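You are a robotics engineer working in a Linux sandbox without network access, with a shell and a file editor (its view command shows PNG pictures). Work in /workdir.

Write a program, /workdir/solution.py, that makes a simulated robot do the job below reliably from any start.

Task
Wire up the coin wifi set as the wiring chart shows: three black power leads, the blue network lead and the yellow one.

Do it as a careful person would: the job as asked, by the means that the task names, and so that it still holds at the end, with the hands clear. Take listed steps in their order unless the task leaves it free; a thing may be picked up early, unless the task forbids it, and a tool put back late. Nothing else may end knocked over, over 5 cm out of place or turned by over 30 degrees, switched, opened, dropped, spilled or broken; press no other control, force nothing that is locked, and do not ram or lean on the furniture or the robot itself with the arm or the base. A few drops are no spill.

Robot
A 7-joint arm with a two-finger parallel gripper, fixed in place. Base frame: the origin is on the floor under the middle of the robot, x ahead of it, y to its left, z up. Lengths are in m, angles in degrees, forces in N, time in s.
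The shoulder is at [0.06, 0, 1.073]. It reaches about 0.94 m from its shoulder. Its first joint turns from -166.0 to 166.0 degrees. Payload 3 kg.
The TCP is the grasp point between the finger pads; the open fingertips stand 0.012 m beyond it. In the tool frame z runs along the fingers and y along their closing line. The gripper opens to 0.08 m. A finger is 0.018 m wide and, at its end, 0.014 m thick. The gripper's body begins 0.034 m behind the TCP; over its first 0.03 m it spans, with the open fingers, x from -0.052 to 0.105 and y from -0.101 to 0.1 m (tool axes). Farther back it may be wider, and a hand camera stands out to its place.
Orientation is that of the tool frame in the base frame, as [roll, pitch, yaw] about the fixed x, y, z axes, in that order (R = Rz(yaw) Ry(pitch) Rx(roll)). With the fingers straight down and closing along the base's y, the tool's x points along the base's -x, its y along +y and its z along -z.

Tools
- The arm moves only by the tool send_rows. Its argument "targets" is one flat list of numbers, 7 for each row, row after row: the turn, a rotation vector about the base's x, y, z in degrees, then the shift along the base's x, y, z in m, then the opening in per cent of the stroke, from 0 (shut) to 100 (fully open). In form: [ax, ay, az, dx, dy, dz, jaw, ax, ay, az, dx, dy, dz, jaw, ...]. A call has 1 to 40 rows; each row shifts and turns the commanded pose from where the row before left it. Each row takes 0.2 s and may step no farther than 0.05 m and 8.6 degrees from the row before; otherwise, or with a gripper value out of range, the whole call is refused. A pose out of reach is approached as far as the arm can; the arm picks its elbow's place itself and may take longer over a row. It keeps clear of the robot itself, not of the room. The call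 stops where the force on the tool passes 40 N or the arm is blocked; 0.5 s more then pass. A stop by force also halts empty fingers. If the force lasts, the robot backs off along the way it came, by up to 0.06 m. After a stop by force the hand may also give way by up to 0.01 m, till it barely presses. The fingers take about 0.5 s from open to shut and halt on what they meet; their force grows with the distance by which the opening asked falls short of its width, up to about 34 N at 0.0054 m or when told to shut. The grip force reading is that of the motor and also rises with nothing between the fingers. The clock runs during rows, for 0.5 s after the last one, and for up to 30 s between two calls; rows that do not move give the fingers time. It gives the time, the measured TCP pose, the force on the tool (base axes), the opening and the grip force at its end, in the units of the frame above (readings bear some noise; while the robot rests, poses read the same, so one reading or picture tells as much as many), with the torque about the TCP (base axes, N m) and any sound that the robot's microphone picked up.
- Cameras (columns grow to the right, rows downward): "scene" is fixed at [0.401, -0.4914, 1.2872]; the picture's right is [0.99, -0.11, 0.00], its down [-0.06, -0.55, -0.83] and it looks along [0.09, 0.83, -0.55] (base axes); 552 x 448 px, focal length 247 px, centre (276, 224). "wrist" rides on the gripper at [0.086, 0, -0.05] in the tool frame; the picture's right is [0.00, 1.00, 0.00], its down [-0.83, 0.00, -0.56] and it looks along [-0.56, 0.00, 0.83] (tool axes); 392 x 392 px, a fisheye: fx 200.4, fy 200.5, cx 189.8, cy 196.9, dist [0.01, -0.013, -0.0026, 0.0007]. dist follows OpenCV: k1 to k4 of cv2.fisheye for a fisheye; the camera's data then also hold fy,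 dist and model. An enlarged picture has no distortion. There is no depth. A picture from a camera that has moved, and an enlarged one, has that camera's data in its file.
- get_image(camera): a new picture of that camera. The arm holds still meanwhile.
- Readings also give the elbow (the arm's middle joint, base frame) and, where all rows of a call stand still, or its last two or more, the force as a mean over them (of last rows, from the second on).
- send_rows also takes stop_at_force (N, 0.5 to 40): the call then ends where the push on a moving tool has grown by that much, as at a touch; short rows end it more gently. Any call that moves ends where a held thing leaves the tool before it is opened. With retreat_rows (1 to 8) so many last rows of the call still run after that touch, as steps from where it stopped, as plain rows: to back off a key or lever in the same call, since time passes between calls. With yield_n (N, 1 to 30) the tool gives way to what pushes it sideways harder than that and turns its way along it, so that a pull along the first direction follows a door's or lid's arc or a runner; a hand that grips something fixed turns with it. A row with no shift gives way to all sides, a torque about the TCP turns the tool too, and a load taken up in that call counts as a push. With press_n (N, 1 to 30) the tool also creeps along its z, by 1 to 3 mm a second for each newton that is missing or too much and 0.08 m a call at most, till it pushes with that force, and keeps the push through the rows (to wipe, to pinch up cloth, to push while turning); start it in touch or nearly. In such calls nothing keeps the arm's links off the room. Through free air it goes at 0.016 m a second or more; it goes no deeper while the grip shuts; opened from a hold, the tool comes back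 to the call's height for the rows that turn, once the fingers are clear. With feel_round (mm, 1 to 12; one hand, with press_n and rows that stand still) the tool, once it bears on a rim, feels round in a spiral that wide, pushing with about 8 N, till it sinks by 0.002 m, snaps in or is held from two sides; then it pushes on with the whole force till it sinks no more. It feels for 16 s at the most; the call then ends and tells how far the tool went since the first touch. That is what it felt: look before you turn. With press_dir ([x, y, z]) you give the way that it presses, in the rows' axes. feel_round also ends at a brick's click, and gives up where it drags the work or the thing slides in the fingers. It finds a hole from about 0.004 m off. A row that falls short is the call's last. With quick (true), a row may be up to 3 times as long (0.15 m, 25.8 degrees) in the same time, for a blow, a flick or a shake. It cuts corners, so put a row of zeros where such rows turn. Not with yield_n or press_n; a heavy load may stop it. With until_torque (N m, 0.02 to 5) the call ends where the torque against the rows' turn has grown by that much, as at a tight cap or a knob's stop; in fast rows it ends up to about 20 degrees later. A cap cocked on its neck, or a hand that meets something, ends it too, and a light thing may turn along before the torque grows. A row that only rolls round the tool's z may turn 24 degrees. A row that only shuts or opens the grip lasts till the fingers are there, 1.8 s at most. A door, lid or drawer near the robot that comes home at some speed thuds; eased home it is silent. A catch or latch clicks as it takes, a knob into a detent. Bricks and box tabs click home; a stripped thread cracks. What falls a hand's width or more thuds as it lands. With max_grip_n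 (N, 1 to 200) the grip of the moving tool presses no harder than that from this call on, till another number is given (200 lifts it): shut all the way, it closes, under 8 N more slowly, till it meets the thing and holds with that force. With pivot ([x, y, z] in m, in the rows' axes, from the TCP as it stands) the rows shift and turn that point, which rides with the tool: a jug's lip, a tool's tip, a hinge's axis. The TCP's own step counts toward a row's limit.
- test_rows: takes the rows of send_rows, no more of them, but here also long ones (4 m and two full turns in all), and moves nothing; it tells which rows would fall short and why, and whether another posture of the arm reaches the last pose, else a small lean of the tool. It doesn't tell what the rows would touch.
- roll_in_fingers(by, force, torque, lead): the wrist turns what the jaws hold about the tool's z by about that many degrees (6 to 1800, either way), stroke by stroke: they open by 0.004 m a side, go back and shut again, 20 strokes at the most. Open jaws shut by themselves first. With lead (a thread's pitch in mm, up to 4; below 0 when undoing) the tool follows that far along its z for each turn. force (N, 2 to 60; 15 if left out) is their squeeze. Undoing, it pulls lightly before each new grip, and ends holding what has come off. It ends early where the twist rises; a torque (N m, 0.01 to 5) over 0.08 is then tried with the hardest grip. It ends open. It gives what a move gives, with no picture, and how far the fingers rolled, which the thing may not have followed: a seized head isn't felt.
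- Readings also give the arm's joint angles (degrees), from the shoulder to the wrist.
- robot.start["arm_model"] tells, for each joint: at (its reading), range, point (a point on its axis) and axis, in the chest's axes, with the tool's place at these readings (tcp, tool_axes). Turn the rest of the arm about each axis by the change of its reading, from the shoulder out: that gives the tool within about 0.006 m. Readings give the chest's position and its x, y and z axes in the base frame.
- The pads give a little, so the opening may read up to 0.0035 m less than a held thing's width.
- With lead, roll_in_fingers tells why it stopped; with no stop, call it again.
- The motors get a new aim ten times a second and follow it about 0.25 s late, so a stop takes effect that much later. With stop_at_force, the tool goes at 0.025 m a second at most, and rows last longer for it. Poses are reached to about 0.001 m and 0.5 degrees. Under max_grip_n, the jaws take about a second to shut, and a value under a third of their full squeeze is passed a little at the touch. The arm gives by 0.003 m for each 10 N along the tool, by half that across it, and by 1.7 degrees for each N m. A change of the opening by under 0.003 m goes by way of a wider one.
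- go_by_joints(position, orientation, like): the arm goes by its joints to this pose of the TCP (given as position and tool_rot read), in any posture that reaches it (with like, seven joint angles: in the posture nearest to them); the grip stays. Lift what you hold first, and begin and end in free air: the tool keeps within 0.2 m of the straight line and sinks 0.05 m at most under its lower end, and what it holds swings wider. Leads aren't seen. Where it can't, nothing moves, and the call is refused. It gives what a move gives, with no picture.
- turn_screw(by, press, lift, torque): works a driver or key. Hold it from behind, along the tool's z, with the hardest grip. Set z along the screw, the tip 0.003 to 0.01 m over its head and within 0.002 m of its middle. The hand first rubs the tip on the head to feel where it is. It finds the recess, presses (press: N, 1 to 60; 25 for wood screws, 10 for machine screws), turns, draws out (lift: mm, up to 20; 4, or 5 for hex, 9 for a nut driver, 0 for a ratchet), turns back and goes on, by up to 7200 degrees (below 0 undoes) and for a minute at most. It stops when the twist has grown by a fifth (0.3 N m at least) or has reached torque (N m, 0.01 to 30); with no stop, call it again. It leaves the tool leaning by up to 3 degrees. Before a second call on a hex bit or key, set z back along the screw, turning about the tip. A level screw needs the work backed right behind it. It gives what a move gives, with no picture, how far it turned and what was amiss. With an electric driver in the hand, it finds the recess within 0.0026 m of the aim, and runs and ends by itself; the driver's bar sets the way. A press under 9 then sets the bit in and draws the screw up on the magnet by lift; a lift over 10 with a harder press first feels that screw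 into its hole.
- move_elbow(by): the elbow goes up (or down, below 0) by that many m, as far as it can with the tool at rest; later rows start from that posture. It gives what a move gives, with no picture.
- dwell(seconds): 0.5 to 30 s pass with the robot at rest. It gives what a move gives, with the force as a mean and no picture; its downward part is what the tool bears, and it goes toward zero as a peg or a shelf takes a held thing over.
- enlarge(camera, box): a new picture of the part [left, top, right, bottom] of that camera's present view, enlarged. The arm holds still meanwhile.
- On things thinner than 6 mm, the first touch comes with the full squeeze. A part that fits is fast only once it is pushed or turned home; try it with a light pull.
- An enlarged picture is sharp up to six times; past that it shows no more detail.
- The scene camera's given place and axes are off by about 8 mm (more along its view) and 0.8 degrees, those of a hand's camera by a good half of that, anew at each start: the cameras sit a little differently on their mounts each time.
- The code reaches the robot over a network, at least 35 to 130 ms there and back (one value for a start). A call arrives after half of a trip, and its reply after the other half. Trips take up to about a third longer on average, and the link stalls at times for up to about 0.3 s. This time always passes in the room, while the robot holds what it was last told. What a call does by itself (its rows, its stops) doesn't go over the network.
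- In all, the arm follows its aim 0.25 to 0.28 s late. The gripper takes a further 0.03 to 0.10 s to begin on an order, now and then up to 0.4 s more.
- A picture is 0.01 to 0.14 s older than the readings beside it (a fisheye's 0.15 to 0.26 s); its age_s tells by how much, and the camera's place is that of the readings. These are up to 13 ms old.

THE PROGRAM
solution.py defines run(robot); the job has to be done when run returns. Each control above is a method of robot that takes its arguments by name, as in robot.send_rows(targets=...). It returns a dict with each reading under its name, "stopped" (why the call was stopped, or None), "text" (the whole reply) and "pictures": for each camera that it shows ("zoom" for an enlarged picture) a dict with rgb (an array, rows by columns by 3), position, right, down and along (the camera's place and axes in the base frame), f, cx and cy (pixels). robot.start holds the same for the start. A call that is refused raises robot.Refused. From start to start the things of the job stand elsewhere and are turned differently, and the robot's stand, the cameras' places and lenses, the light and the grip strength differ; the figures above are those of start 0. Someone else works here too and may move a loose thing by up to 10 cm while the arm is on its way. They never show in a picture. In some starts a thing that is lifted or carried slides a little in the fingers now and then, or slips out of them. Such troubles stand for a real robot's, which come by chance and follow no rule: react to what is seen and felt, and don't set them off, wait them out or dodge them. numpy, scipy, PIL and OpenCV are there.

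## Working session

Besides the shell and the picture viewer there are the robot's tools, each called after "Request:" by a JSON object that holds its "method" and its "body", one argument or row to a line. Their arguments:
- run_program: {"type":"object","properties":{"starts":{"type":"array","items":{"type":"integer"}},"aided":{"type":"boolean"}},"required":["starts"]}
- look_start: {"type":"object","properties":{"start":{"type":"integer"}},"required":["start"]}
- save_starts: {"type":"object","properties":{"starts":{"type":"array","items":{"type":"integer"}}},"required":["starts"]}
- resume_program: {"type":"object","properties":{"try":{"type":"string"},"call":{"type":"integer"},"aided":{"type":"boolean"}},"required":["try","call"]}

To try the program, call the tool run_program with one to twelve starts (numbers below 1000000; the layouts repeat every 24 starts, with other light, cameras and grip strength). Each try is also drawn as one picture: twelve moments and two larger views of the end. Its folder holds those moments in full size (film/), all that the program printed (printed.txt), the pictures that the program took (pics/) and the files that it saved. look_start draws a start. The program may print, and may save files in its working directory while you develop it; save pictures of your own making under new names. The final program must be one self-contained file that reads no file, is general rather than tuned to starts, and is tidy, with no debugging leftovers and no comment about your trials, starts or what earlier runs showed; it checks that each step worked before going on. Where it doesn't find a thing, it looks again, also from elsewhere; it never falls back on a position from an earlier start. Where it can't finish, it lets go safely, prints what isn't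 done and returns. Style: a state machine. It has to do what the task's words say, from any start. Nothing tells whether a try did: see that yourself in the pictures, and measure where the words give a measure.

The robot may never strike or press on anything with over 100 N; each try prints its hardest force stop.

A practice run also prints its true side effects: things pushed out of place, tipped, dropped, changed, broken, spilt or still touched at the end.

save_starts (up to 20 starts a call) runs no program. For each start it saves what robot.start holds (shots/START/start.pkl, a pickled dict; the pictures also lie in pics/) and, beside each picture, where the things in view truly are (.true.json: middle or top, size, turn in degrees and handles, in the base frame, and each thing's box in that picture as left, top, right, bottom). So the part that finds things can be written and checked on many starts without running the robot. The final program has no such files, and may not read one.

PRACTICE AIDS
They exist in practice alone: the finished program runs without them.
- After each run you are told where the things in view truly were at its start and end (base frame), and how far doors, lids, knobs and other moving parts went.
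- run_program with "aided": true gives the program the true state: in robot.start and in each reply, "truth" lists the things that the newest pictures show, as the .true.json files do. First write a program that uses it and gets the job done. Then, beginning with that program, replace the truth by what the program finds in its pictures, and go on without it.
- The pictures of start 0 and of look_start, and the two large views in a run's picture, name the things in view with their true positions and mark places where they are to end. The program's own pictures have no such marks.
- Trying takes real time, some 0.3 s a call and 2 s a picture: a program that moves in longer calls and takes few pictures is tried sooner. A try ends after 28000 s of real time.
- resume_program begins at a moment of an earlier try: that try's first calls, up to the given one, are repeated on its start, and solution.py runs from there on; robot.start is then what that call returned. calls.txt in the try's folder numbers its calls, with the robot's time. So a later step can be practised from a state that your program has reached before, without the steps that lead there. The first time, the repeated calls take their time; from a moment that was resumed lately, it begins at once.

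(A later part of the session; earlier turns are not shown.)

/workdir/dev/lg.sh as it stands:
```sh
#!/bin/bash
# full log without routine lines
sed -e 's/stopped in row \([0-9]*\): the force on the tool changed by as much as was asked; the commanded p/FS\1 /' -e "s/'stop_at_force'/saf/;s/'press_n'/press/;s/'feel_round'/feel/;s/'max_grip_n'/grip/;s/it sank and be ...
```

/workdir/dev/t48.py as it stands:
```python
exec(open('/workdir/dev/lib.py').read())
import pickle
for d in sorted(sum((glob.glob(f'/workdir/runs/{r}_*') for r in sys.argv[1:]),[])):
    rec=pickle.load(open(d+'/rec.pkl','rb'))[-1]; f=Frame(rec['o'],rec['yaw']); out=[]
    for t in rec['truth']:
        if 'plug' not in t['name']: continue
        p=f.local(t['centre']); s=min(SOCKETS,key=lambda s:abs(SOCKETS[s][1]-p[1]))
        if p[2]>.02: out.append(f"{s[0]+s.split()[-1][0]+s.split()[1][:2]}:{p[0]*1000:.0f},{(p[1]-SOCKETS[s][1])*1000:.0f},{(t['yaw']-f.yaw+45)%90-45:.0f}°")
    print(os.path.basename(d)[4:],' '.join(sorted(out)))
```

```bash
cd /workdir && cat dev/p_run.py && cat dev/sl.sh && dev/sl.sh 044_start71 | tail -60; python3 dev/t48.py 044
```

```text
import pickle, time, traceback
import ctypes
_c = ctypes.CDLL('libc.so.6'); _c.mallopt(-3, 32 << 20); _c.mallopt(-1, 1 << 30); cv2.setNumThreads(1)
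LOG = open('log.txt', 'w')
np.set_printoptions(precision=1, suppress=True, linewidth=170)
def log(*a): print(*a, file=LOG, flush=True)
def mm(p): return np.round(np.asarray(p) * 1000, 1)
def pl(p): return p and f"{p.colour[:3]}({p.p[0]*1000:.0f},{p.p[1]*1000:.0f},{p.yaw:.0f}|{p.score:.2f})"
LAID = []; _pl = plan_landing
def plan_landing(*a): LAID.append(_pl(*a)); return LAID[-1]
class Spy:
    def __init__(self, robot):
        self.r, self.n, self.pics, self.start, self.Refused, self.truth, self.job = robot, 0, 0, robot.start, robot.Refused, robot.start.get('truth'), None
    def __getattr__(self, name):
        def call(**k):
            before = self.job and np.array(self.job.arm.reply['position']); out = getattr(self.r, name)(**k); self.n += 1
            if name == 'test_rows': log('      ', 'TEST', 'every row is in reach' in out)
            elif name in ('get_image', 'enlarge'):
                self.pics += 1
                if name == 'get_image': self.truth = out.get('truth')
            elif self.job and name == 'send_rows' and not out.get('stopped') and 'press_n' not in k and np.linalg.norm(before + np.reshape(k['targets'], (-1, 7))[:, 3:6].sum(0) - out['position']) > .008:
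                log('      ', self.n, 'short', mm(self.job.arm.frame.local(out['position'])), out['tool_rot'], out['joint angles'], out['text'][:200].replace('\n', ' '))
            elif self.job and (out.get('stopped') or out.get('heard') or len(k) > 1):
                f = self.job.arm.frame
                log('      ', self.n, name[:4], {a: b for a, b in k.items() if a not in ('targets', 'press_dir')}, mm(f.local(out['position'])), 'F', np.array(out['contact_force']) @ f.R, out['finger_gap'], str(out.get('stopped') or '')[:90], out.get('heard', ''))
            return out
        return call
_shed = Job.shed
def shed(job): _shed(job); log('      SHED', mm(job.arm.p), job.arm.angles)
Job.shed = shed
def run(robot):
    spy = Spy(robot); job = spy.job = Job(spy); arm = job.arm; state = job.find_devices; rec = []; t0 = time.time()
    if 'resume' in globals(): state = resume(job) or state
    while state:
        name = state.__name__
        try: state = state()
        except Exception: log(traceback.format_exc()); print('CRASH', name); break
        f = arm.frame; T = [t for t in spy.truth or [] if 'plug' in t['name']]
        note = ''
        if name == 'survey': note = f'{f.o.tolist()} {f.yaw} {arm.mount.tolist()}'
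        if name == 'sort_out':
            note = ' '.join(map(pl, job.loose)) + f' | in {list(job.plugged)} margin {np.sort(job.pairing.cost)[1]:.1f}'
            if T:
                def near(p): return min(range(len(T)), key=lambda i: np.linalg.norm(f.local(T[i]['centre']) - p.p))
                bad = [pl(p) for p in job.loose if np.linalg.norm(f.local(T[near(p)]['centre']) - p.p) > .008]
                if bad: note += f' FALSE {bad}'
                if len(T) == 10 and any(p.colour == 'black' for p in job.loose):
                    if any(a and b and near(a) ^ 1 != near(b) for a, b in job.pairing.pairs()): note += ' MISPAIRED'
                side = [mm(f.local(t['centre'])[:2]).tolist() for t in T if 'net' in t['name'] and t['tilt'] > 86 and t['foot_top_z'][1] - t['foot_top_z'][0] > .0145 and t['centre'][2] < .75]
                if side: note += f' SIDE {side}'
                odd = [(mm(f.local(t['centre'])).tolist(), t['tilt']) for t in T if not -.002 < f.local(t['centre'])[2] < .009 and f.local(t['centre'])[0] < -.016]
                if odd: note += f' RAISED {odd}'
            if len(job.loose) + len(job.plugged) < 10: note += ' MISSING'
            rec.append(dict(pics=spy.pics, call=spy.n, truth=spy.truth, o=f.o, yaw=f.yaw, mount=arm.mount, plugged={s: p.colour for s, p in job.plugged.items()}))
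            pickle.dump(rec, open('rec.pkl', 'wb'))
        if name in ('make_way', 'approach'):
            g = job.step.grasp; note = f'{pl(job.step.plug)} -> {job.step.socket} cost {g.cost:.1f} {"BACK" * g.backwards} {f'PITCH {g.angles[1]:.0f} ' * int(g.angles[1] > 0)}roll {g.angles[2]:.0f} z {g.p[2]*1000:.1f}'
        if name == 'pinch': g = job.step.grasp; note = f'{pl(job.step.plug)} s {np.linalg.norm(job.step.line - g.p[:2], axis=1).argmin() * 3 - 48} at {mm(g.p[:2])} gap {arm.gap}'
        if name in ('straighten',): note = f'at {mm(arm.p)} {arm.angles}'
        if name == 'hoist': note = f'landing {pl(job.step.landing)}'
        if name in ('shift', 'lay_down'): note = f'to {pl(LAID[-1]) if LAID else None} at {mm(arm.p[:2])}'
        if name == 'scan' and job.doubtful: note = str(job.doubtful)
        if name == 'take': note = f'gap {arm.gap} held {None if job.held is None else mm(job.held)}'
        if name == 'carry' and state == job.insert and T:
            w = arm.look(); arm.zoom(w, arm.p + box_edges(-.032, .032, -.01, .01, 0.006, .012) @ arm.R.T)
            T = [t for t in spy.truth if 'plug' in t['name']]
            t = min(T, key=lambda t: np.linalg.norm(f.local(t['centre']) - arm.p)); globals().get('TILT', [0])[0] = t['tilt']; note = f"true held {mm(f.local(t['centre']) - arm.p)} tilt {t['tilt']} pic {spy.pics} j {arm.reply['joint angles']}"
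        if name == 'sort_out' and len(rec) > 10 and len(rec[-11]['plugged']) >= len(job.plugged): print('STUCK'); state = None
        if (name, state and state.__name__) not in (('choose', 'make_way'), ('scan', 'sort_out'), ('choose', 'pinch'), ('choose', 'brush')): log(spy.n, f"{arm.reply['clock']:.0f}s/{time.time()-t0:.0f}", name, '>', state and state.__name__, note)
    print('plugged', len(job.plugged), 'tries', list(job.tries.values()))
#!/bin/bash
# short log: states only, plus unusual calls
for d in /workdir/runs/$1*; do echo "== $(basename $d)"; /workdir/dev/lg.sh $(basename $d) | python3 -c "
import sys,re
for l in sys.stdin:
    l=l.rstrip()
    if l.startswith('   '):
        if re.search(r'SHED|feel|pop|thud|limit|blocked|left|short|crack',l): print('   ',l.strip()[:170])
        continue
    if re.search(r'find_devices > survey|survey > scan|take > carry|finish|> leave_in|leave_in > scan',l): continue
    m=re.match(r'(\d+) (\S+) sort_out > choose (.*?) ?margin (\S+)(.*)',l)
    if m:
        if m[5].strip() or float(m[4])<8 and 'bla' in m[3]: print(m[1],'scan','margin',m[4],m[5])
        continue
    m=re.match(r'(\d+) \S+ carry > insert true held (\[.*?\]) tilt (\d+)',l)
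    if m:
        h=[float(x) for x in m[2][1:-1].split()]
        if abs(int(m[3])-90)>5 or abs(h[1])>1 or not -1.5<h[0]<4.5: print(m[1],'held',h,m[3])
        continue
    if 'carry > insert' in l: continue
    print(re.sub(r' \d+s/\d+','',l).replace('approach > take ','').replace(' roll 0 z 13.2','')[:200])
"; tail -1 $d/log.txt | cut -c1-30; done
== 044_start71
48 bla(-271,185,-81|0.75) -> modem 9 V cost 0.3  PITCH 5 roll 0 z 14.3
88 bla(-157,46,54|0.73) -> aerial 24 V cost 0.0  roll 0 z 13.6
131 bla(-189,69,53|0.72) -> hub 24 V cost 0.0  roll 0 z 13.6
170 bla(-230,193,-84|0.71) -> hub 9 V cost 0.0  roll 0 z 13.6
220 pinch > shift bla(-62,117,-56|0.83) s 114 at [-106.4  245.3] gap 0.0036
227 shift > scan to bla(-210,120,-110|-2.16) at [-163.1  247.9]
244 bla(-221,127,-102|0.73) -> hub 5 V cost 0.0  roll 0 z 13.6
252 take > hoist gap 0.0106 held [ 1.4  0.  -7.7]
260 hoist > carry landing bla(-180,-180,-95|-2.45)
289 bla(-177,-40,-62|0.76) -> timer 5 V cost 2.2  roll 0 z 16.6
331 blu(-139,323,-72|0.93) -> modem LAN cost 0.0  roll 0 z 13.6
    SHED [-139.8  324.5  120.4] [-71.4   0.4  -0.2]
    356 send {press: 18, feel: 4} [-18.2 391.   34.7] F [-4.2  0.4 -0.4] 0.0143 stopped in row 10: sank
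    357 send {press: 18, feel: 7} [-17.5 390.8  35.3] F [-2.6 -1.9  0.5] 0.0143 stopped in row 10: sank
357 insert > withdraw
358 withdraw > lay_down
363 lay_down > scan to blu(-130,490,-44|-1.93) at [-130.7  489.3]
376 scan margin 22.6  SIDE [[-118.8, 491.6]] RAISED [([-118.8, 491.6, 9.1], 90)]
380 blu(-178,309,-69|0.90) -> modem LAN cost 3.7  roll 0 z 16.6
    SHED [-178.8  310.9  119.6] [-68.8   0.4   0.2]
424 scan margin 22.6  SIDE [[-111.7, 481.7]] RAISED [([-111.7, 481.7, 9.1], 90)]
428 blu(-113,481,-11|0.82) -> timer NET IN cost 0.0  roll 0 z 13.6
    SHED [-114.9  480.9  119.8] [-10.9   0.2   0. ]
442 take > straighten gap 0.0176 held [ 2.  0. -8.]
451 straighten > scan at [-154.  -115.5   74.2] [-102.7    0.2   -0.2]
464 scan margin 22.6  SIDE [[-144.4, -89.6]]
464 choose > unplug
    470 send {} [-50.1 389.6  31.1] F [ 0.1 -0.1  0.5] 0.0142  pop
470 unplug > hoist
473 hoist > lay_down landing blu(-220,-40,-101|-0.63)
479 lay_down > scan to blu(-220,290,-56|-0.59) at [-218.6  290.4]
492 scan margin 22.6  SIDE [[-216.4, 300.7], [-169.8, 238.5]] RAISED [([-216.4, 300.7, 9.1], 94)]
496 blu(-170,238,-39|0.84) -> modem LAN cost 0.0  roll 0 z 13.6
505 take > give_up gap 0.0115 held [ 4.  0. -7.]
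508 give_up > scan
521 scan margin 22.6  SIDE [[-211.5, 307.1], [-170.5, 237.8]]
525 blu(-212,306,-30|0.80) -> modem LAN cost 0.3  roll 0 z 13.6
534 take > give_up gap 0.0113 held [ 4.  0. -7.]
537 give_up > scan
550 scan margin 22.6  SIDE [[-212.9, 307.1], [-171.2, 237.1]]
554 blu(-171,237,-42|0.82) -> modem LAN cost 0.6  roll 0 z 14.7
    SHED [-171.8  235.6  120.7] [-42.5  -0.1   0.2]
567 take > hoist gap 0.0115 held [ -0.1   0.  -10.6]
570 hoist > lay_down landing blu(-220,-40,-101|-0.62)
575 lay_down > scan to blu(-240,170,-61|-0.52) at [-239.3  169.8]
588 scan margin 22.6  FALSE ['blu(-140,342,-59|0.52)'] RAISED [([-138.6, 336.0, 13.1], 106)]
592 blu(-250,150,-138|1.01) -> modem LAN cost 3.2  roll 0 z 16.6
631 scan margin 22.6  RAISED [([-138.6, 336.0, 13.1], 106)]
631 choose > unplug
    640 send {} [-49.9 390.5  32.1] F [-0.  -0.4  0.9] 0.0141  pop
640 unplug > hoist
644 hoist > lay_down landing blu(-220,-40,-101|-0.62)
650 lay_down > scan to blu(-180,220,-58|-1.24) at [-179.7  220.9]
663 scan margin 22.6  RAISED [([-117.4, 338.9, 10.1], 97), ([-179.0, 216.6, 10.1], 81)]
667 blu(-118,337,-58|0.66) -> modem LAN cost 11.7  roll 0 z 16.6
671 take > give_up gap 0.0234 held [ 4.  0. -7.]
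674 give_up > scan
687 sort_out > None blu(-179,219,-77|0.76) blu(-114,346,-52|0.61) yel(-117,164,125|0.91) yel(-151,140,127|0.90)  margin 22.6 SIDE [[-112.5, 342.4]] RAISED [([-112.5, 342.4, 9.1], 90), ([-179.0, 216.6,
687 978s/1138 sort_out > None 
start60 aLLA:-12,1,-0° aV24:-14,1,-1° hV24:-15,0,-2° hV5:-15,-0,1° hV9:-14,1,-0° mLLA:-12,1,-0° mV9:-14,1,1° tINE:-13,1,-0° tONE:-13,0,-0° tV5:-14,0,-4°
start61 aLLA:-11,0,0° aV24:-13,1,0° hV24:-13,-1,6° hV5:-13,0,0° hV9:-12,1,-1° mLLA:-11,1,0° mV9:-13,1,1° tINE:-11,0,0° tONE:-11,1,0° tV5:-13,0,1°
start62 aLLA:-11,-1,0° aV24:-13,-1,-1° hV24:-13,-1,1° hV5:-13,-1,0° hV9:-13,-0,-1° mLLA:-11,-1,0° mV9:-13,-1,0° tINE:-12,-0,0° tONE:-11,-1,0° tV5:-13,-1,-1°
start63 aLLA:-12,1,0° aV24:-14,2,-1° hV24:-14,1,1° hV5:-14,2,0° hV9:-14,1,0° mLLA:-13,1,0° mV9:-15,1,0° tINE:-13,2,0° tONE:-12,2,0° tV5:-14,2,0°
start64 aLLA:-11,-0,0° aV24:-12,1,-1° hV24:-13,0,1° hV5:-12,0,0° hV9:-12,-0,0° mLLA:-11,-0,0° mV9:-13,-0,0° tINE:-11,-0,-1° tONE:-11,0,0° tV5:-12,0,0°
start65 aLLA:-11,1,0° aV24:-13,2,-3° hV24:-14,-2,11° hV5:-14,1,0° hV9:-13,1,0° mLLA:-12,1,0° mV9:-14,1,0° tINE:-11,1,0° tONE:-11,1,-2° tV5:-14,1,0°
start66 aLLA:-12,1,-0° aV24:-14,1,-1° hV24:-15,0,2° hV5:-15,-0,3° hV9:-14,2,-1° mLLA:-12,2,-0° mV9:-14,1,1° tINE:-12,1,-0° tONE:-12,1,-0° tV5:-14,1,-0°
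start67 aLLA:-11,-1,-0° aV24:-12,0,-2° hV24:-12,-1,1° hV5:-12,0,-0° hV9:-12,-0,-0° mLLA:-10,0,-0° mV9:-12,0,-0° tINE:-10,-0,-0° tONE:-11,-0,-0° tV5:-12,0,6°
start68 aLLA:-12,1,-0° aV24:-13,1,-1° hV24:-13,0,1° hV5:-13,1,-0° hV9:-14,1,-1° mLLA:-12,1,-0° mV9:-14,1,-0° tINE:-12,0,-0° tONE:-12,1,-0° tV5:-13,1,-0°
start69 aLLA:-12,-0,0° aV24:-14,1,-2° hV24:-15,0,1° hV5:-14,0,0° hV9:-15,1,-1° mLLA:-12,1,0° mV9:-14,1,0° tINE:-12,0,0° tONE:-12,0,0° tV5:-14,0,1°
start70 aLLA:-12,2,0° aV24:-14,2,-1° hV24:-14,2,0° hV5:-14,2,0° hV9:-14,2,-1° mLLA:-12,2,0° mV9:-14,2,0° tINE:-12,2,0° tONE:-12,2,0° tV5:-14,1,2°
start71 aV24:-14,1,-1° hV24:-14,1,1° hV5:-13,1,1° hV9:-15,2,-2° mV9:-16,-1,4° tV5:-14,2,-1°
```

```bash
cd /workdir && cat dev/t18.py; python3 dev/t18.py 044_start71 330-690; dev/lg.sh 044_start71 | sed -n '/^331/,$p' | cut -c1-220 | head -150
```

```text
exec(open('/workdir/dev/lib.py').read())
r=Run(sys.argv[1]); ims=[]; a=sys.argv[2:]
calls=[x['call'] for x in r.rec]
if not a: a=calls
elif '-' in a[0]: lo,hi=map(int,a[0].split('-')); a=[c for c in calls if lo<=c<=hi]
for c in a:
    i=calls.index(int(c)); im=r.photo(i,.001 if len(a)<7 else .0015).copy(); cv2.putText(im,str(c),(5,20),0,.6,(255,0,0),2); ims.append(im)
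save(tile(ims,1 if len(ims)<3 else 2 if len(ims)<7 else 3))
331 434s/501 approach > take blu(-139,323,-72|0.93) -> modem LAN cost 0.0  roll 0 z 13.6
       337 send {saf: 3} [-139.7  324.9   13.5] F [-0.  -0.1  0.2] 0.0224  
       338 send {grip: 8} [-139.4  324.5   13.6] F [-0.4  1.1 -0.5] 0.0146  
       339 send {grip: 200} [-139.4  324.5   13.6] F [-0.1  0.5 -0.2] 0.0143  
       TEST True
      SHED [-139.8  324.5  120.4] [-71.4   0.4  -0.2]
345 455s/526 take > carry gap 0.0143 held [ 1.5  0.  -7.6]
354 464s/545 carry > insert true held [ 3.3  0.1 -7. ] tilt 89 pic 134 j [77.1, 60.9, -10.7, 68.6, 12.0, 51.7, 19.4]
       355 send {saf: 16} [-20.3 391.1  33.2] F [-3.3  0.5 -0.5] 0.0143 FS14 o 
       356 send {press: 18, feel: 4} [-18.2 391.   34.7] F [-4.2  0.4 -0.4] 0.0143 stopped in row 10: sank  
       357 send {press: 18, feel: 7} [-17.5 390.8  35.3] F [-2.6 -1.9  0.5] 0.0143 stopped in row 10: sank  
357 484s/579 insert > withdraw 
358 486s/583 withdraw > lay_down 
       360 send {saf: 3} [-129.9  489.4   16.2] F [-0.1 -0.3  0.7] 0.0143 FS11 o 
363 497s/598 lay_down > scan to blu(-130,490,-44|-1.93) at [-130.7  489.3]
376 502s/606 sort_out > choose blu(-178,311,-69|0.90) blu(-120,495,-24|0.72) yel(-151,139,129|0.91) yel(-117,164,125|0.86)  margin 22.6 SIDE [[-118.8, 491.6]] RAISED [([-118.8, 491.6, 9.1], 90)]
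380 509s/609 approach > take blu(-178,309,-69|0.90) -> modem LAN cost 3.7  roll 0 z 16.6
       386 send {saf: 3} [-180.4  311.1   16.8] F [-0.5 -0.1  0.4] 0.0234  
       387 send {saf: 3} [-178.5  310.7   17.2] F [-1.1  0.1  1.1] 0.0234  
       388 send {grip: 8} [-178.4  310.3   17.1] F [ 0.6 -0.3 -0.3] 0.0148  
       389 send {grip: 200} [-178.4  310.3   17.1] F [-0.1  1.2 -0.8] 0.0142  
       TEST True
      SHED [-178.8  310.9  119.6] [-68.8   0.4   0.2]
395 530s/631 take > carry gap 0.0142 held [  1.2   0.  -11.1]
404 539s/642 carry > insert true held [  2.7  -0.  -11.1] tilt 91 pic 149 j [82.2, 61.4, -18.2, 69.2, 20.1, 52.3, 15.4]
       405 send {saf: 16} [-14.3 390.9  36.2] F [-0.9  0.8 -0.7] 0.0143 FS17 o snap
       406 send {press: 3} [-14.4 390.8  36.2] F [1.8 2.2 0.1] 0.0143  
       407 send {saf: 14} [-14.2 390.9  36.4] F [-1.3  0.1  2. ] 0.0143 FS6 os 
407 547s/651 try_hold > leave_in 
410 551s/652 leave_in > scan 
       412 go_b {'position': [0.4683, 0.4723, 1.1054], 'orientation': [179.9, -25.9, -134.7], 'like': [49.15681804448345, 0, 0, 100, 0, 100, np.float64(3.900498259165431)]} [-95.3 118.9 365.8] F [-0.8 -0.1  0.4] 0.0796  
424 557s/660 sort_out > choose blu(-113,483,-12|0.82) yel(-151,140,128|0.90) yel(-117,165,125|0.86)  margin 22.6 SIDE [[-111.7, 481.7]] RAISED [([-111.7, 481.7, 9.1], 90)]
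428 565s/664 approach > take blu(-113,481,-11|0.82) -> timer NET IN cost 0.0  roll 0 z 13.6
       433 send {saf: 3} [-114.6  480.9   12.8] F [-0.4 -0.3  0.2] 0.0233  
       434 send {saf: 3} [-114.6  480.9   13.1] F [ 0.1 -0.1 -0.8] 0.0233  
       435 send {grip: 8} [-114.6  480.8   14.1] F [-0.5 -0.1  0.5] 0.0183  
       436 send {grip: 200} [-114.6  480.8   14. ] F [0.4 0.6 0. ] 0.0177  
       TEST True
      SHED [-114.9  480.9  119.8] [-10.9   0.2   0. ]
442 587s/682 take > straighten gap 0.0176 held [ 2.  0. -8.]
       443 send {saf: 6} [-129.6  137.7  187.3] F [ 0.3  1.  -1. ] 0.0176  
       444 send {saf: 6} [-138.   -53.2   50.6] F [-0.8 -0.3  0.6] 0.0176  
       445 send {saf: 3} [-154.9 -120.6   49.6] F [ 0.7  2.  -1.1] 0.0176  
       446 send {press: 2.5} [-155.1 -121.8   50.3] F [ 0.6  2.  -0.8] 0.0176  
       447 send {press: 2.5} [-155.5 -123.6   50.1] F [0.5 2.6 0. ] 0.0176  
       448 send {saf: 4} [-154.  -114.7   26.3] F [ 0.6 -0.6 -0.5] 0.0176  
451 631s/747 straighten > scan at [-154.  -115.5   74.2] [-102.7    0.2   -0.2]
464 636s/755 sort_out > choose blu(-144,-90,-108|0.75) yel(-117,164,125|0.74) yel(-151,140,128|0.72)  margin 22.6 SIDE [[-144.4, -89.6]]
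464 636s/755 choose > unplug 
       467 send {saf: 3} [-17.1 389.7  32.1] F [-0.1 -0.4 -0.4] 0.0247  
       468 send {grip: 8} [-17.1 390.6  32.4] F [-0.9  2.9 -0.2] 0.0147  
       469 send {grip: 200} [-17.2 390.4  32.4] F [ 2.6  2.9 -0.6] 0.0142  
       470 send {} [-50.1 389.6  31.1] F [ 0.1 -0.1  0.5] 0.0142  pop
470 656s/769 unplug > hoist 
       472 send {saf: 5} [-167.9  300.   502.9] F [ 1.6 -0.4 -4.6] 0.0142 FS11 o 
473 680s/812 hoist > lay_down landing blu(-220,-40,-101|-0.63)
       476 send {saf: 3} [-218.3  291.    16.1] F [ 0.4 -0.1  0.8] 0.0142  
479 693s/830 lay_down > scan to blu(-220,290,-56|-0.59) at [-218.6  290.4]
492 698s/839 sort_out > choose blu(-171,240,-38|0.84) blu(-219,302,-21|0.76) yel(-151,139,127|0.91) yel(-118,164,126|0.86)  margin 22.6 SIDE [[-216.4, 300.7], [-169.8, 238.5]] RAISED [([-216.4, 300.7, 9.1], 94)]
496 705s/842 approach > take blu(-170,238,-39|0.84) -> modem LAN cost 0.0  roll 0 z 13.6
       502 send {saf: 3} [-172.   239.3   16.1] F [0.4 0.6 0.9] 0.0228 FS12 o 
       504 send {grip: 8} [-172.6  239.3   16.6] F [0.2 1.1 0.2] 0.0117  
       505 send {grip: 200} [-172.6  239.3   16.6] F [-0.4 -0.4  0.8] 0.0115  
505 717s/857 take > give_up gap 0.0115 held [ 4.  0. -7.]
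508 722s/860 give_up > scan 
521 726s/868 sort_out > choose blu(-172,239,-40|0.83) blu(-214,308,-28|0.80) yel(-151,139,127|0.91) yel(-117,164,125|0.87)  margin 22.6 SIDE [[-211.5, 307.1], [-170.5, 237.8]]
525 733s/871 approach > take blu(-212,306,-30|0.80) -> modem LAN cost 0.3  roll 0 z 13.6
       531 send {saf: 3} [-215.9  308.3   14.2] F [-0.8 -0.2 -0.4] 0.0228  
       532 send {saf: 3} [-217.5  309.3   14.2] F [-0.6 -0.3 -0.1] 0.0228  
       533 send {grip: 8} [-217.1  309.3   13.8] F [-0.1  0.5  0.2] 0.0116  
       534 send {grip: 200} [-217.1  309.3   13.8] F [-0.1  0.3  0. ] 0.0113  
534 745s/884 take > give_up gap 0.0113 held [ 4.  0. -7.]
537 750s/888 give_up > scan 
550 754s/895 sort_out > choose blu(-172,239,-42|0.82) blu(-215,309,-20|0.74) yel(-151,139,127|0.91) yel(-118,164,125|0.89)  margin 22.6 SIDE [[-212.9, 307.1], [-171.2, 237.1]]
554 761s/899 approach > take blu(-171,237,-42|0.82) -> modem LAN cost 0.6  roll 0 z 14.7
       558 send {saf: 3} [-170.7  237.3   16.1] F [0.1 0.3 1.1] 0.0228 FS13 o 
       560 send {grip: 8} [-170.8  236.8   16.6] F [-0.2 -0.5  0.2] 0.0116  
       561 send {grip: 200} [-170.8  236.8   16.6] F [ 0.4  0.4 -0.1] 0.0115  
       TEST True
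      SHED [-171.8  235.6  120.7] [-42.5  -0.1   0.2]
567 782s/924 take > hoist gap 0.0115 held [ -0.1   0.  -10.6]
       569 send {saf: 5} [-170.3  237.2  534.6] F [ 0.7  1.4 -3.8] 0.0115 FS13 o 
570 806s/965 hoist > lay_down landing blu(-220,-40,-101|-0.62)
       572 send {saf: 3} [-239.4  171.    23.9] F [0.2 0.4 1. ] 0.0115 FS9 os 
575 816s/976 lay_down > scan to blu(-240,170,-61|-0.52) at [-239.3  169.8]
588 820s/984 sort_out > choose blu(-250,149,-139|1.01) blu(-140,342,-59|0.52) yel(-117,164,125|0.91) yel(-151,139,127|0.91)  margin 22.6 FALSE ['blu(-140,342,-59|0.52)'] RAISED [([-138.6, 336.0, 13.1], 106)]
592 828s/988 approach > take blu(-250,150,-138|1.01) -> modem LAN cost 3.2  roll 0 z 16.6
       598 send {saf: 3} [-247.6  151.    16.3] F [ 0.1 -0.8  1.9] 0.0233 FS12 o 
       600 send {grip: 8} [-247.8  151.    16.8] F [-0.9 -0.1  0.2] 0.0148  
       601 send {grip: 200} [-247.8  151.    16.8] F [0.4 0.4 1.1] 0.0142  
602 852s/1002 take > carry gap 0.0142 held [  1.9   0.  -10.8]
612 867s/1023 carry > insert true held [ -0.4   0.  -10.6] tilt 90 pic 227 j [73.5, 59.9, -5.4, 69.3, 6.2, 51.1, 22.2]
       613 send {saf: 16} [-11.8 391.2  36.6] F [-3.6  1.1  2.1] 0.0142 FS18 o snap
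       614 send {press: 3} [-12.1 391.   36.6] F [ 4.5  4.3 -0.2] 0.0142  
       615 send {saf: 14} [-11.7 391.   36.7] F [-3.5  1.3  2.8] 0.0142 FS7 os 
615 875s/1032 try_hold > leave_in 
618 879s/1033 leave_in > scan 
631 884s/1041 sort_out > choose blu(-138,338,-65|0.38) yel(-117,164,125|0.94) yel(-151,139,127|0.91)  margin 22.6 RAISED [([-138.6, 336.0, 13.1], 106)]
631 884s/1042 choose > unplug 
       636 send {saf: 3} [-16.8 389.1  30.7] F [ 1.1 -0.6 -0.3] 0.0249  
       637 send {saf: 3} [-17.8 390.3  32.6] F [-0.6  0.8 -0.7] 0.0249  
       638 send {grip: 8} [-18.1 390.8  32.6] F [-0.8  1.4  0.5] 0.0147  
       639 send {grip: 200} [-18.1 390.8  32.6] F [-0.8  0.2  0.4] 0.0141  
       640 send {} [-49.9 390.5  32.1] F [-0.  -0.4  0.9] 0.0141  pop
640 905s/1051 unplug > hoist 
       642 send {saf: 5} [-171.1  299.1  548.3] F [ 0.6  1.  -4.9] 0.0141 FS12 o 
644 932s/1089 hoist > lay_down landing blu(-220,-40,-101|-0.62)
       647 send {saf: 3} [-178.5  220.9   16.6] F [-0.2 -0.6  1.1] 0.0141 FS12 o 
650 950s/1107 lay_down > scan to blu(-180,220,-58|-1.24) at [-179.7  220.9]
663 954s/1114 sort_out > choose blu(-180,218,-76|0.75) blu(-119,342,-53|0.66) yel(-151,139,127|0.90) yel(-118,164,125|0.88)  margin 22.6 RAISED [([-117.4, 338.9, 10.1], 97), ([-179.0, 216.6, 10.1], 81)]
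667 962s/1118 approach > take blu(-118,337,-58|0.66) -> modem LAN cost 11.7  roll 0 z 16.6
       671 send {saf: 3} [-118.5  339.2   24.1] F [0.6 0.3 1.5] 0.0234 FS10 o 
671 969s/1127 take > give_up gap 0.0234 held [ 4.  0. -7.]
674 974s/1130 give_up > scan 
687 978s/1138 sort_out > None blu(-179,219,-77|0.76) blu(-114,346,-52|0.61) yel(-117,164,125|0.91) yel(-151,140,127|0.90)  margin 22.6 SIDE [[-112.5, 342.4]] RAISED [([-112.5, 342.4, 9.1], 90), ([-179.0, 216.6, 10.1], 81
```

View /workdir/v/a.png

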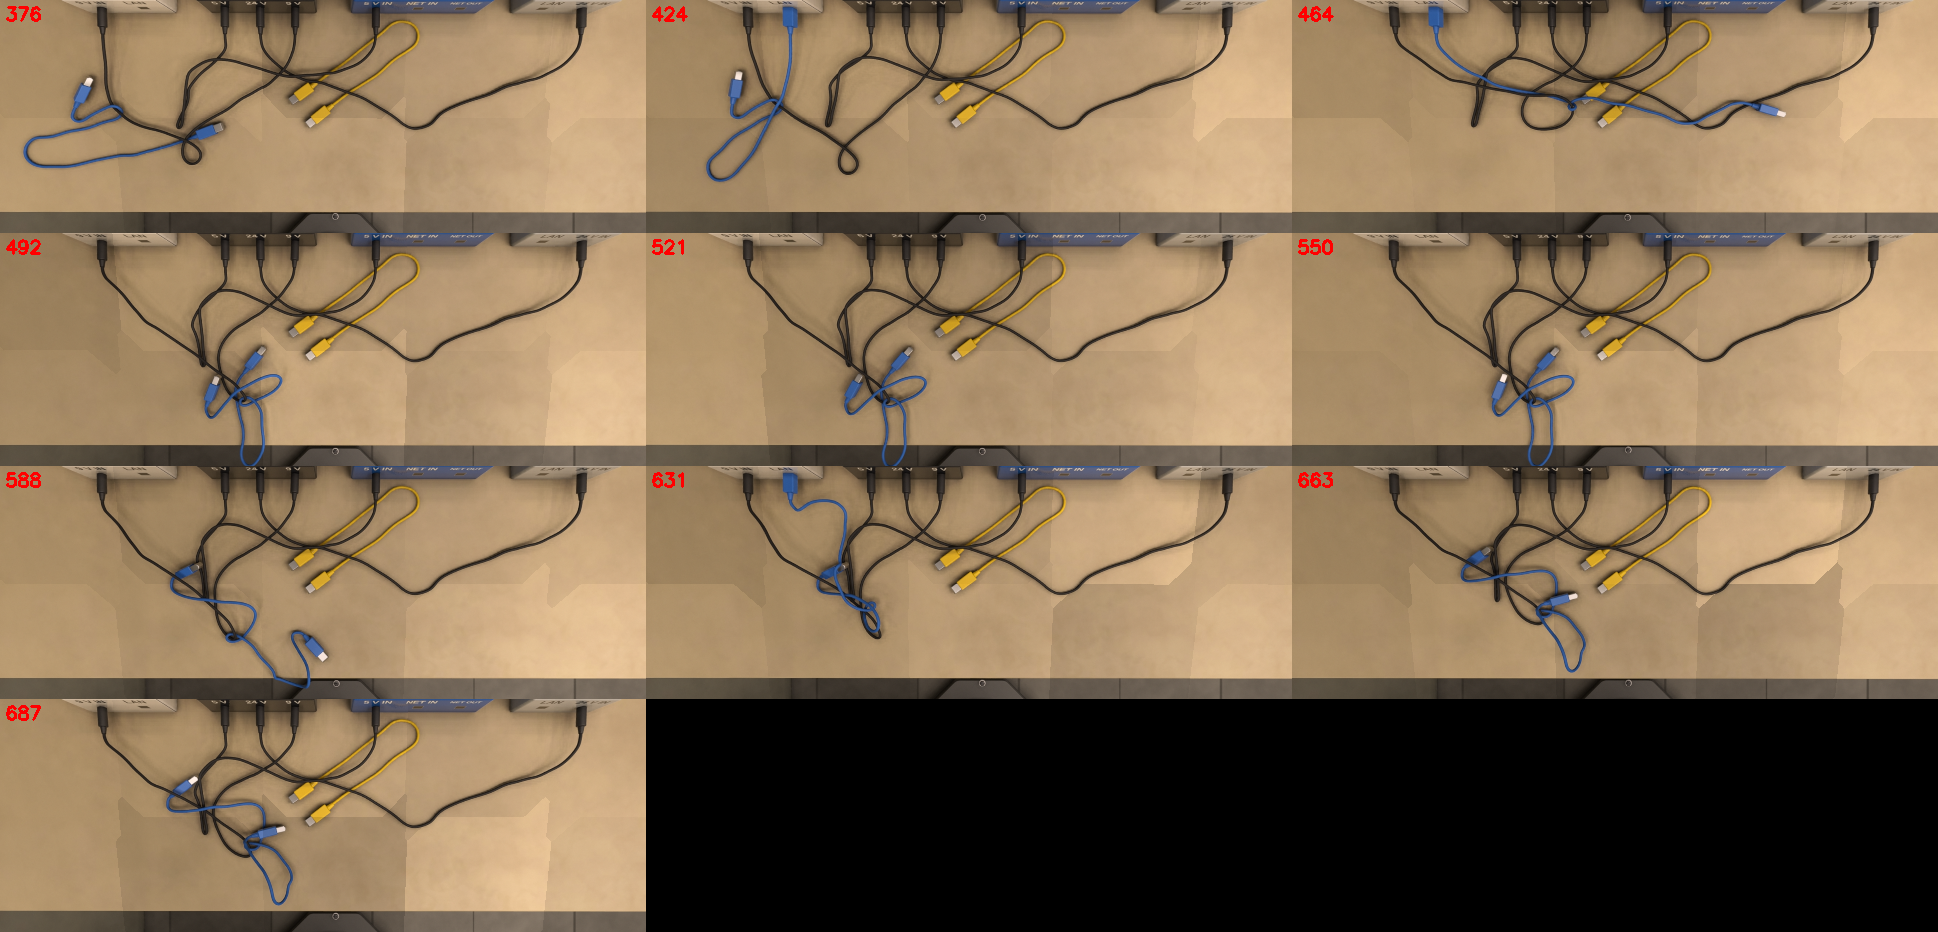

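```bash
cd /workdir && for s in 60 63 65 66; do dev/sl.sh 044_start$s | cut -c1-170; done
```

```text
== 044_start60
48 bla(-278,150,-76|0.82) -> modem 9 V cost 0.3  PITCH 5 roll 0 z 14.3
88 bla(-72,154,-76|0.88) -> None cost 2.1  roll 4 z 17.2
98 take > lay_down gap 0.0103 held [  1.5   0.  -10.8]
103 lay_down > scan to bla(-130,120,-89|-2.37) at [-129.6  119.4]
120 bla(-230,162,-86|0.87) -> hub 9 V cost 0.1  roll 0 z 13.6
162 bla(-129,118,-90|0.88) -> hub 5 V cost 0.0  roll 0 z 13.6
172 take > hoist gap 0.0109 held [ 1.1  0.  -7.5]
180 hoist > carry landing bla(-130,-190,-89|-2.42)
190 held [0.8, -0.1, -7.2] 83
    192 send {press: 18, feel: 4} [-14.8 275.7  34.9] F [-0.9  1.1  0.7] 0.0109 stopped in row 10: sank  snap
214 yel(-88,65,73|0.98) -> None cost 1.8  roll -4 z 16.4
224 take > lay_down gap 0.0139 held [  1.    0.  -10.9]
229 lay_down > scan to yel(-130,80,86|-4.30) at [-131.3   80.1]
254 pinch > shift bla(-145,-70,-84|0.83) s 90 at [-162.    41.8] gap 0.0038
261 shift > scan to bla(-170,-170,-92|-4.59) at [-165.1  -56.2]
278 yel(-51,54,62|1.01) -> None cost 2.7  roll -8 z 17.0
285 take > lay_down gap 0.0142 held [  1.9   0.  -11.5]
290 lay_down > scan to yel(-110,30,78|-4.62) at [-109.8   30.4]
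307 yel(-98,47,78|1.01) -> None cost 1.5  roll -4 z 15.5
317 take > lay_down gap 0.0142 held [ 1.9  0.  -9.1]
322 lay_down > scan to yel(-250,150,111|-5.34) at [-249.8  149.5]
340 bla(-147,-156,-53|0.80) -> timer 5 V cost 0.0  roll 0 z 13.6
388 pinch > scan bla(-187,84,84|0.79) s 57 at [-197.     2.6] gap 0.0798
401 scan margin 23.3  SIDE [[-252.3, 154.6]]
416 pinch > scan bla(-188,84,85|0.80) s 24 at [-192.3   32.5] gap 0.08
    441 send {grip: 200} [-199.2  -20.1   12.4] F [-0.6 -0.1 -0.4] 0.0036 stopped in row 2: the held thing left the tool; the commanded pose is now the measured one
441 pinch > shift bla(-188,85,86|0.82) s 78 at [-199.3  -19.3] gap 0.0036
    442 send {saf: 5} [-199.   -20.5   13. ] F [-0.1 -0.1  0.7] 0.0036 stopped in row 2: the held thing left the tool; the commanded pose is now the measured one
    443 send {saf: 4} [-199.1  -20.    14.1] F [ 0.6 -0.3  0.2] 0.0036 stopped in row 1: the held thing left the tool; the commanded pose is now the measured one
446 shift > scan to bla(-130,-40,53|-1.62) at [-198.9  -20.4]
471 pinch > shift bla(-190,84,88|0.77) s 99 at [-202.6  -41.8] gap 0.0034
477 shift > scan to bla(-130,-40,51|-1.55) at [-207.5 -135.3]
494 bla(-112,-36,15|0.80) -> aerial 24 V cost 0.0  roll 0 z 13.6
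537 pinch > shift bla(-229,59,83|0.78) s 105 at [-238.9  -72.6] gap 0.0034
545 shift > scan to bla(-200,100,74|-1.21) at [-236.4  -26. ]
559 scan margin 25.0  SIDE [[-144.2, 73.3]]
574 pinch > scan bla(-215,103,85|0.85) s 171 at [-234.8  -94.3] gap 0.0798
587 scan margin 25.0  SIDE [[-144.2, 73.3]]
587 choose > unplug
    596 send {} [ -49.4 -232.7   32.5] F [ 0.4 -0.1 -0.9] 0.0106  pop
596 unplug > hoist
603 hoist > carry landing bla(-220,200,100|-2.89)
631 scan margin 25.0  RAISED [([-185.2, 69.1, 10.9], 66), ([-144.2, 73.3, 9.9], 90)]
635 approach > choose bla(-186,69,135|0.58) -> hub 24 V cost 2.4  roll 0 z 16.6
651 pinch > scan bla(-186,69,135|0.58) s 30 at [-140.1   34.7] gap 0.0798
665 scan margin 25.0  RAISED [([-143.5, 71.2, 9.9], 90)]
677 pinch > shift bla(-160,107,110|0.69) s 108 at [-149.5  -18.1] gap 0.0028
684 shift > scan to bla(-200,120,93|-0.97) at [-193.1  -11.6]
701 bla(-69,132,99|0.90) -> hub 24 V cost 2.1  roll -4 z 17.2
    SHED [-100.2  130.5  119.4] [98.7  0.2  0. ]
723 held [1.8, 0.1, -8.3] 79
    725 send {press: 18, feel: 4} [-18.9 226.2  36.4] F [-8.8  2.  -0.5] 0.0105
    726 send {press: 18, feel: 7} [-15.7 226.   36. ] F [-1.9  0.8  0.1] 0.0105 stopped in row 10: sank  snap
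748 blu(-176,200,-80|0.89) -> modem LAN cost 0.0  roll 0 z 13.6
786 choose > unplug
    795 send {} [-49.5 389.3  32.3] F [ 0.5 -0.2  0.6] 0.0141  pop
795 unplug > hoist
802 hoist > carry landing blu(-210,-60,-99|-0.77)
811 held [6.4, 0.1, -6.5] 92
830 scan margin 25.0  SIDE [[-142.0, 65.5]]
835 blu(-197,-30,-153|0.94) -> timer NET IN cost 0.6  roll 0 z 13.6
872 scan margin 25.0  SIDE [[-141.3, 64.8]]
876 yel(-142,63,18|0.90) -> timer NET OUT cost 3.1  roll 0 z 16.6
918 yel(-214,94,112|0.99) -> aerial LAN cost 0.0  roll 0 z 13.6
    SHED [-214.    92.8  119.7] [111.2   0.2   0.2]
961 1281s/1308 finish > None 
== 044_start63
48 bla(-231,267,-72|0.77) -> modem 9 V cost 0.0  roll 0 z 13.6
90 bla(-267,265,-86|0.77) -> hub 9 V cost 0.3  roll 0 z 13.6
130 bla(-71,99,-87|0.87) -> hub 5 V cost 2.1  roll 4 z 17.2
140 take > hoist gap 0.0104 held [  1.9   0.  -11.2]
148 hoist > carry landing bla(-180,-240,-94|-4.41)
177 bla(-207,-171,-94|0.70) -> timer 5 V cost 0.0  roll 0 z 13.6
219 pinch > choose bla(-190,48,128|0.56) s 21 at [-162.9    9.5] gap 0.0144
231 pinch > shift bla(-190,48,128|0.56) s 42 at [-154.8   -9.7] gap 0.0034
237 shift > scan to bla(-230,40,110|-0.17) at [-207.9  -21.8]
254 bla(-240,35,128|0.77) -> aerial 24 V cost 0.0  roll 0 z 13.6
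    276 send {press: 18, feel: 4} [ -17.8 -231.7   33.9] F [-1.1 -0.6 -0.2] 0.0108 stopped in row 10: sank  snap
298 approach > choose bla(-178,47,101|0.64) -> hub 24 V cost 2.4  roll 0 z 16.6
310 pinch > shift bla(-178,47,101|0.64) s 42 at [-173.8  -19.9] gap 0.0035
316 shift > scan to bla(-240,50,94|-0.26) at [-235.8  -15.5]
333 bla(-252,49,117|0.76) -> hub 24 V cost 0.0  roll 0 z 13.6
383 pinch > scan blu(-175,282,-73|0.75) s 18 at [-189.2  325.3] gap 0.0796
410 pinch > scan blu(-158,293,-84|0.65) s 18 at [-164.2  340. ] gap 0.0799
436 pinch > scan blu(-175,282,-73|0.75) s 39 at [-196.3  346.6] gap 0.0797
461 pinch > shift blu(-159,293,-82|0.65) s 39 at [-168.4  360.6] gap 0.0034
468 shift > scan to blu(-240,230,-94|-1.18) at [-237.5  291.6]
485 blu(-184,274,-40|0.96) -> modem LAN cost 3.7  roll 0 z 16.6
    SHED [-184.9  276.7  121.1] [-40.7   0.4  -0.2]
530 yel(-66,23,110|0.86) -> None cost 2.5  roll -4 z 18.0
538 take > lay_down gap 0.014 held [  2.6   0.  -11.9]
543 lay_down > scan to yel(-160,-60,149|-1.06) at [-159.1  -59.2]
562 blu(-251,245,-133|1.04) -> timer NET IN cost 0.3  roll 0 z 13.6
    SHED [-249.1  248.2  119.7] [200.   -0.   -0.3]
585 held [2.8, 0.0, -5.6] 83
    587 send {press: 18, feel: 4} [-16.    1.3  33.7] F [-1.  -0.1 -1.6] 0.0143 stopped in row 10: sank  snap
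610 yel(-163,-56,156|0.93) -> aerial LAN cost 0.0  roll 0 z 13.6
630 held [5.5, 0.0, -6.3] 85
    632 send {press: 18, feel: 4} [ -17.8 -175.9   34.3] F [-0.6  0.4 -1.2] 0.0141 stopped in row 10: sank  snap
651 choose > unplug
    660 send {} [ -49.9 -177.3   32.3] F [-0.4  0.4 -0.3] 0.0143  pop
660 unplug > hoist
667 hoist > carry landing yel(-220,130,105|-1.75)
673 held [5.2, 0.1, -4.7] 89
696 yel(-179,-29,110|0.91) -> timer NET OUT cost 0.0  roll 0 z 13.6
715 held [6.2, 0.1, -6.4] 88
734 939s/944 finish > None 
== 044_start65
57 pinch > scan bla(-91,232,-65|0.69) s 84 at [-136.   333.7] gap 0.0801
81 pinch > shift bla(-91,232,-66|0.69) s 108 at [-146.4  352.9] gap 0.0036
87 shift > scan to bla(-170,300,-86|-1.44) at [-181.1  431.3]
104 bla(-196,297,-90|0.83) -> hub 5 V cost 2.3  roll 0 z 16.6
114 take > hoist gap 0.0103 held [  2.2   0.  -11. ]
122 hoist > carry landing bla(-160,-180,-93|-4.38)
154 bla(-212,248,-88|0.80) -> modem 9 V cost 0.7  PITCH 13 roll 0 z 15.3
197 bla(-255,248,-84|0.82) -> hub 9 V cost 0.0  roll 0 z 13.6
237 yel(-99,45,77|1.01) -> None cost 1.5  roll -4 z 15.5
    SHED [-100.4   42.6  119.2] [76.5 -0.1 -0.1]
250 take > lay_down gap 0.014 held [ 1.8  0.  -9.6]
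255 lay_down > scan to yel(-240,20,122|-2.83) at [-240.8   20.2]
278 pinch > shift bla(-175,-110,-102|0.47) s 162 at [-140.6   73.4] gap 0.0035
285 shift > scan to bla(-240,-100,-106|-3.50) at [-188.1   79.6]
302 bla(-289,57,-31|0.45) -> timer 5 V cost 0.0  roll 0 z 13.6
343 bla(-197,50,117|0.86) -> aerial 24 V cost 0.0  roll 0 z 13.6
384 bla(-169,53,98|0.82) -> hub 24 V cost 0.0  roll 0 z 13.6
    405 send {press: 18, feel: 4} [-15.2 225.6  33.8] F [-0.6  0.7  0.8] 0.0107 stopped in row 10: sank  snap
427 blu(-170,157,-120|0.97) -> modem LAN cost 0.9  PITCH 5 roll 0 z 14.3
    SHED [-168.   157.9  118.5] [-83.4   0.5  -0.3]
473 blu(-134,139,-115|1.01) -> timer NET IN cost 1.2  roll 0 z 13.6
    SHED [-134.2  137.1  120.3] [-85.7   0.1  -0.1]
520 yel(-239,28,117|0.95) -> aerial LAN cost 0.0  roll 0 z 13.6
530 take > hoist gap 0.0139 held [ 1.9  0.  -7.2]
537 hoist > carry landing yel(-150,110,92|-1.01)
    547 send {press: 18, feel: 4} [ -15.5 -176.2   36.5] F [ 0.1 -0.9 -1.2] 0.0139 stopped in row 10: sank  snap
569 approach > choose yel(-97,1,37|0.58) -> timer NET OUT cost 3.7  roll 0 z 16.6
569 choose > unplug
    579 send {} [ -49.6 -177.4   31.5] F [-0.3 -0.3 -0.8] 0.0141  pop
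579 unplug > hoist
585 hoist > carry landing yel(-150,120,92|-1.00)
594 held [6.4, 0.3, -8.1] 88
613 scan margin 25.0  SIDE [[-89.2, -3.7]]
617 approach > choose yel(-90,-5,25|0.65) -> timer NET OUT cost 3.7  roll 0 z 16.6
627 pinch > shift yel(-90,-5,25|0.65) s 18 at [-130.1  -24.6] gap 0.0033
633 shift > scan to yel(-150,30,76|-0.46) at [-159.3  -10.6]
650 yel(-108,-7,21|0.52) -> timer NET OUT cost 3.7  roll 0 z 16.6
683 909s/1019 finish > None 
== 044_start66
48 bla(-103,122,-98|0.85) -> hub 9 V cost 0.1  roll 0 z 13.6
88 bla(-63,117,-98|0.86) -> modem 9 V cost 1.6  PITCH 5 roll 4 z 15.9
    SHED [-99.5 119.6 119.5] [-76.    0.2   0.1]
136 bla(-141,7,86|0.76) -> aerial 24 V cost 0.0  roll 0 z 13.6
179 bla(-184,-52,62|0.69) -> hub 24 V cost 0.0  roll 0 z 13.6
216 bla(-206,97,-94|0.79) -> hub 5 V cost 0.0  roll 0 z 13.6
    234 send {press: 18, feel: 4} [-16.2 276.2  33.6] F [-0.5  0.6 -0.6] 0.0108 stopped in row 10: sank  snap
256 bla(-243,102,-102|0.80) -> timer 5 V cost 0.4  roll 0 z 13.6
307 pinch > scan blu(-136,167,-70|0.87) s 63 at [-179.8  241.9] gap 0.08
330 pinch > shift blu(-136,167,-70|0.87) s 84 at [-198.2  255. ] gap 0.0044
335 shift > scan to blu(-220,130,-81|-0.51) at [-223.4  269.8]
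361 pinch > shift blu(-122,184,-54|0.86) s 123 at [-230.6  284.3] gap 0.0037
368 shift > scan to blu(-230,130,-91|-0.74) at [-228.6  277. ]
385 blu(-104,197,-79|1.00) -> modem LAN cost 2.4  roll 4 z 15.4
    SHED [-104.9  198.5  119.2] [-69.7  -0.    0. ]
428 choose > unplug
    435 send {} [-48.7 390.   32. ] F [-0.  -0.6  0.4] 0.0144  pop
435 unplug > hoist
442 hoist > carry landing blu(-210,-40,-99|-0.60)
451 held [6.3, -0.1, -6.3] 95
474 yel(-97,-14,100|0.81) -> None cost 1.5  roll -4 z 15.5
484 take > lay_down gap 0.0142 held [ 2.3  0.  -9.3]
489 lay_down > scan to yel(-190,-60,132|-0.78) at [-189.8  -59. ]
506 blu(-149,160,-36|0.92) -> timer NET IN cost 0.0  roll 0 z 13.6
    SHED [-151.4  161.7  119.8] [-35.9   0.1   0.2]
530 held [2.1, -0.0, -3.9] 76
    532 send {press: 18, feel: 4} [-19.7   2.   34.9] F [-1.2 -0.5 -0.8] 0.0142 stopped in row 10: sank
    533 send {press: 18, feel: 7} [-19.6   2.5  35.7] F [-1.7 -0.4 -1.2] 0.0142 stopped in row 10: sank
533 insert > withdraw
534 withdraw > lay_down
539 lay_down > scan to blu(-110,-30,-53|-1.43) at [-109.8  -30.8]
552 scan margin 16.3  FALSE ['blu(-118,-6,-28|0.59)'] RAISED [([-117.8, -2.2, 18.7], 51)]
556 blu(-115,-4,-40|0.59) -> timer NET IN cost 0.0  roll 0 z 13.6
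    SHED [-116.9   -2.1  120.6] [-39.7   0.2   0.1]
574 held [-3.7, 0.1, 2.8] 57
    576 send {press: 18, feel: 4} [-12.9   0.8  34.5] F [-4.5 -0.1  1.1] 0.0147 stopped in row 10: sank
    577 send {press: 18, feel: 7} [-12.6   1.5  35.1] F [-3.7  0.6  1.4] 0.0147 stopped in row 10: sank
577 insert > withdraw
578 withdraw > lay_down
583 lay_down > scan to blu(-180,100,-7|-2.42) at [-180.4  100.7]
596 scan margin 16.3  RAISED [([-191.3, 98.2, 12.7], 77)]
600 blu(-190,97,-7|0.90) -> timer NET IN cost 3.7  roll 0 z 16.6
    SHED [-192.1   96.9  120.3] [-6.9  0.   0.1]
621 held [0.8, -0.4, -5.9] 78
    623 send {press: 18, feel: 4} [-18.5   1.3  36.1] F [-0.9  1.6 -0.7] 0.0144 stopped in row 10: sank
    624 send {press: 18, feel: 7} [-18.    2.   36.8] F [-1.6  0.4  0.5] 0.0144 stopped in row 10: sank
624 insert > withdraw
625 withdraw > lay_down
630 lay_down > scan to blu(-120,-10,-22|-2.60) at [-120.4   -9.8]
644 scan margin 16.3  RAISED [([-140.4, 3.5, 10.7], 72)]
648 blu(-141,3,-20|0.85) -> timer NET IN cost 3.7  roll 0 z 16.6
    SHED [-142.5    2.8  120. ] [-19.8   0.   -0.1]
672 held [1.6, -0.4, -6.9] 73
    674 send {press: 18, feel: 4} [-18.9   0.6  39. ] F [-2.3 -0.1 -0.3] 0.0144 stopped in row 10: sank
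    675 send {press: 18, feel: 7} [-18.8   1.6  36.9] F [-7.2  1.1  1.3] 0.0144
675 insert > withdraw
676 withdraw > lay_down
681 lay_down > scan to blu(-150,190,25|-2.21) at [-150.5  190.3]
695 scan margin 16.3  SIDE [[-234.4, 173.9]]
699 blu(-235,172,35|0.90) -> timer NET IN cost 2.2  roll 0 z 16.6
    SHED [-236.8  171.7  120.3] [34.8  0.1  0.2]
747 yel(-192,-58,133|0.89) -> aerial LAN cost 0.0  roll 0 z 13.6
753 take > hoist gap 0.0142 held [ 1.9  0.  -7.6]
760 hoist > carry landing yel(-160,120,94|-1.07)
769 held [4.7, 0.1, -7.9] 90
792 yel(-184,85,108|0.98) -> timer NET OUT cost 0.0  roll 0 z 13.6
    SHED [-182.7   83.9  119.8] [108.3   0.1   0. ]
816 held [4.9, 0.3, -7.5] 90
835 1119s/1265 finish > None 
```

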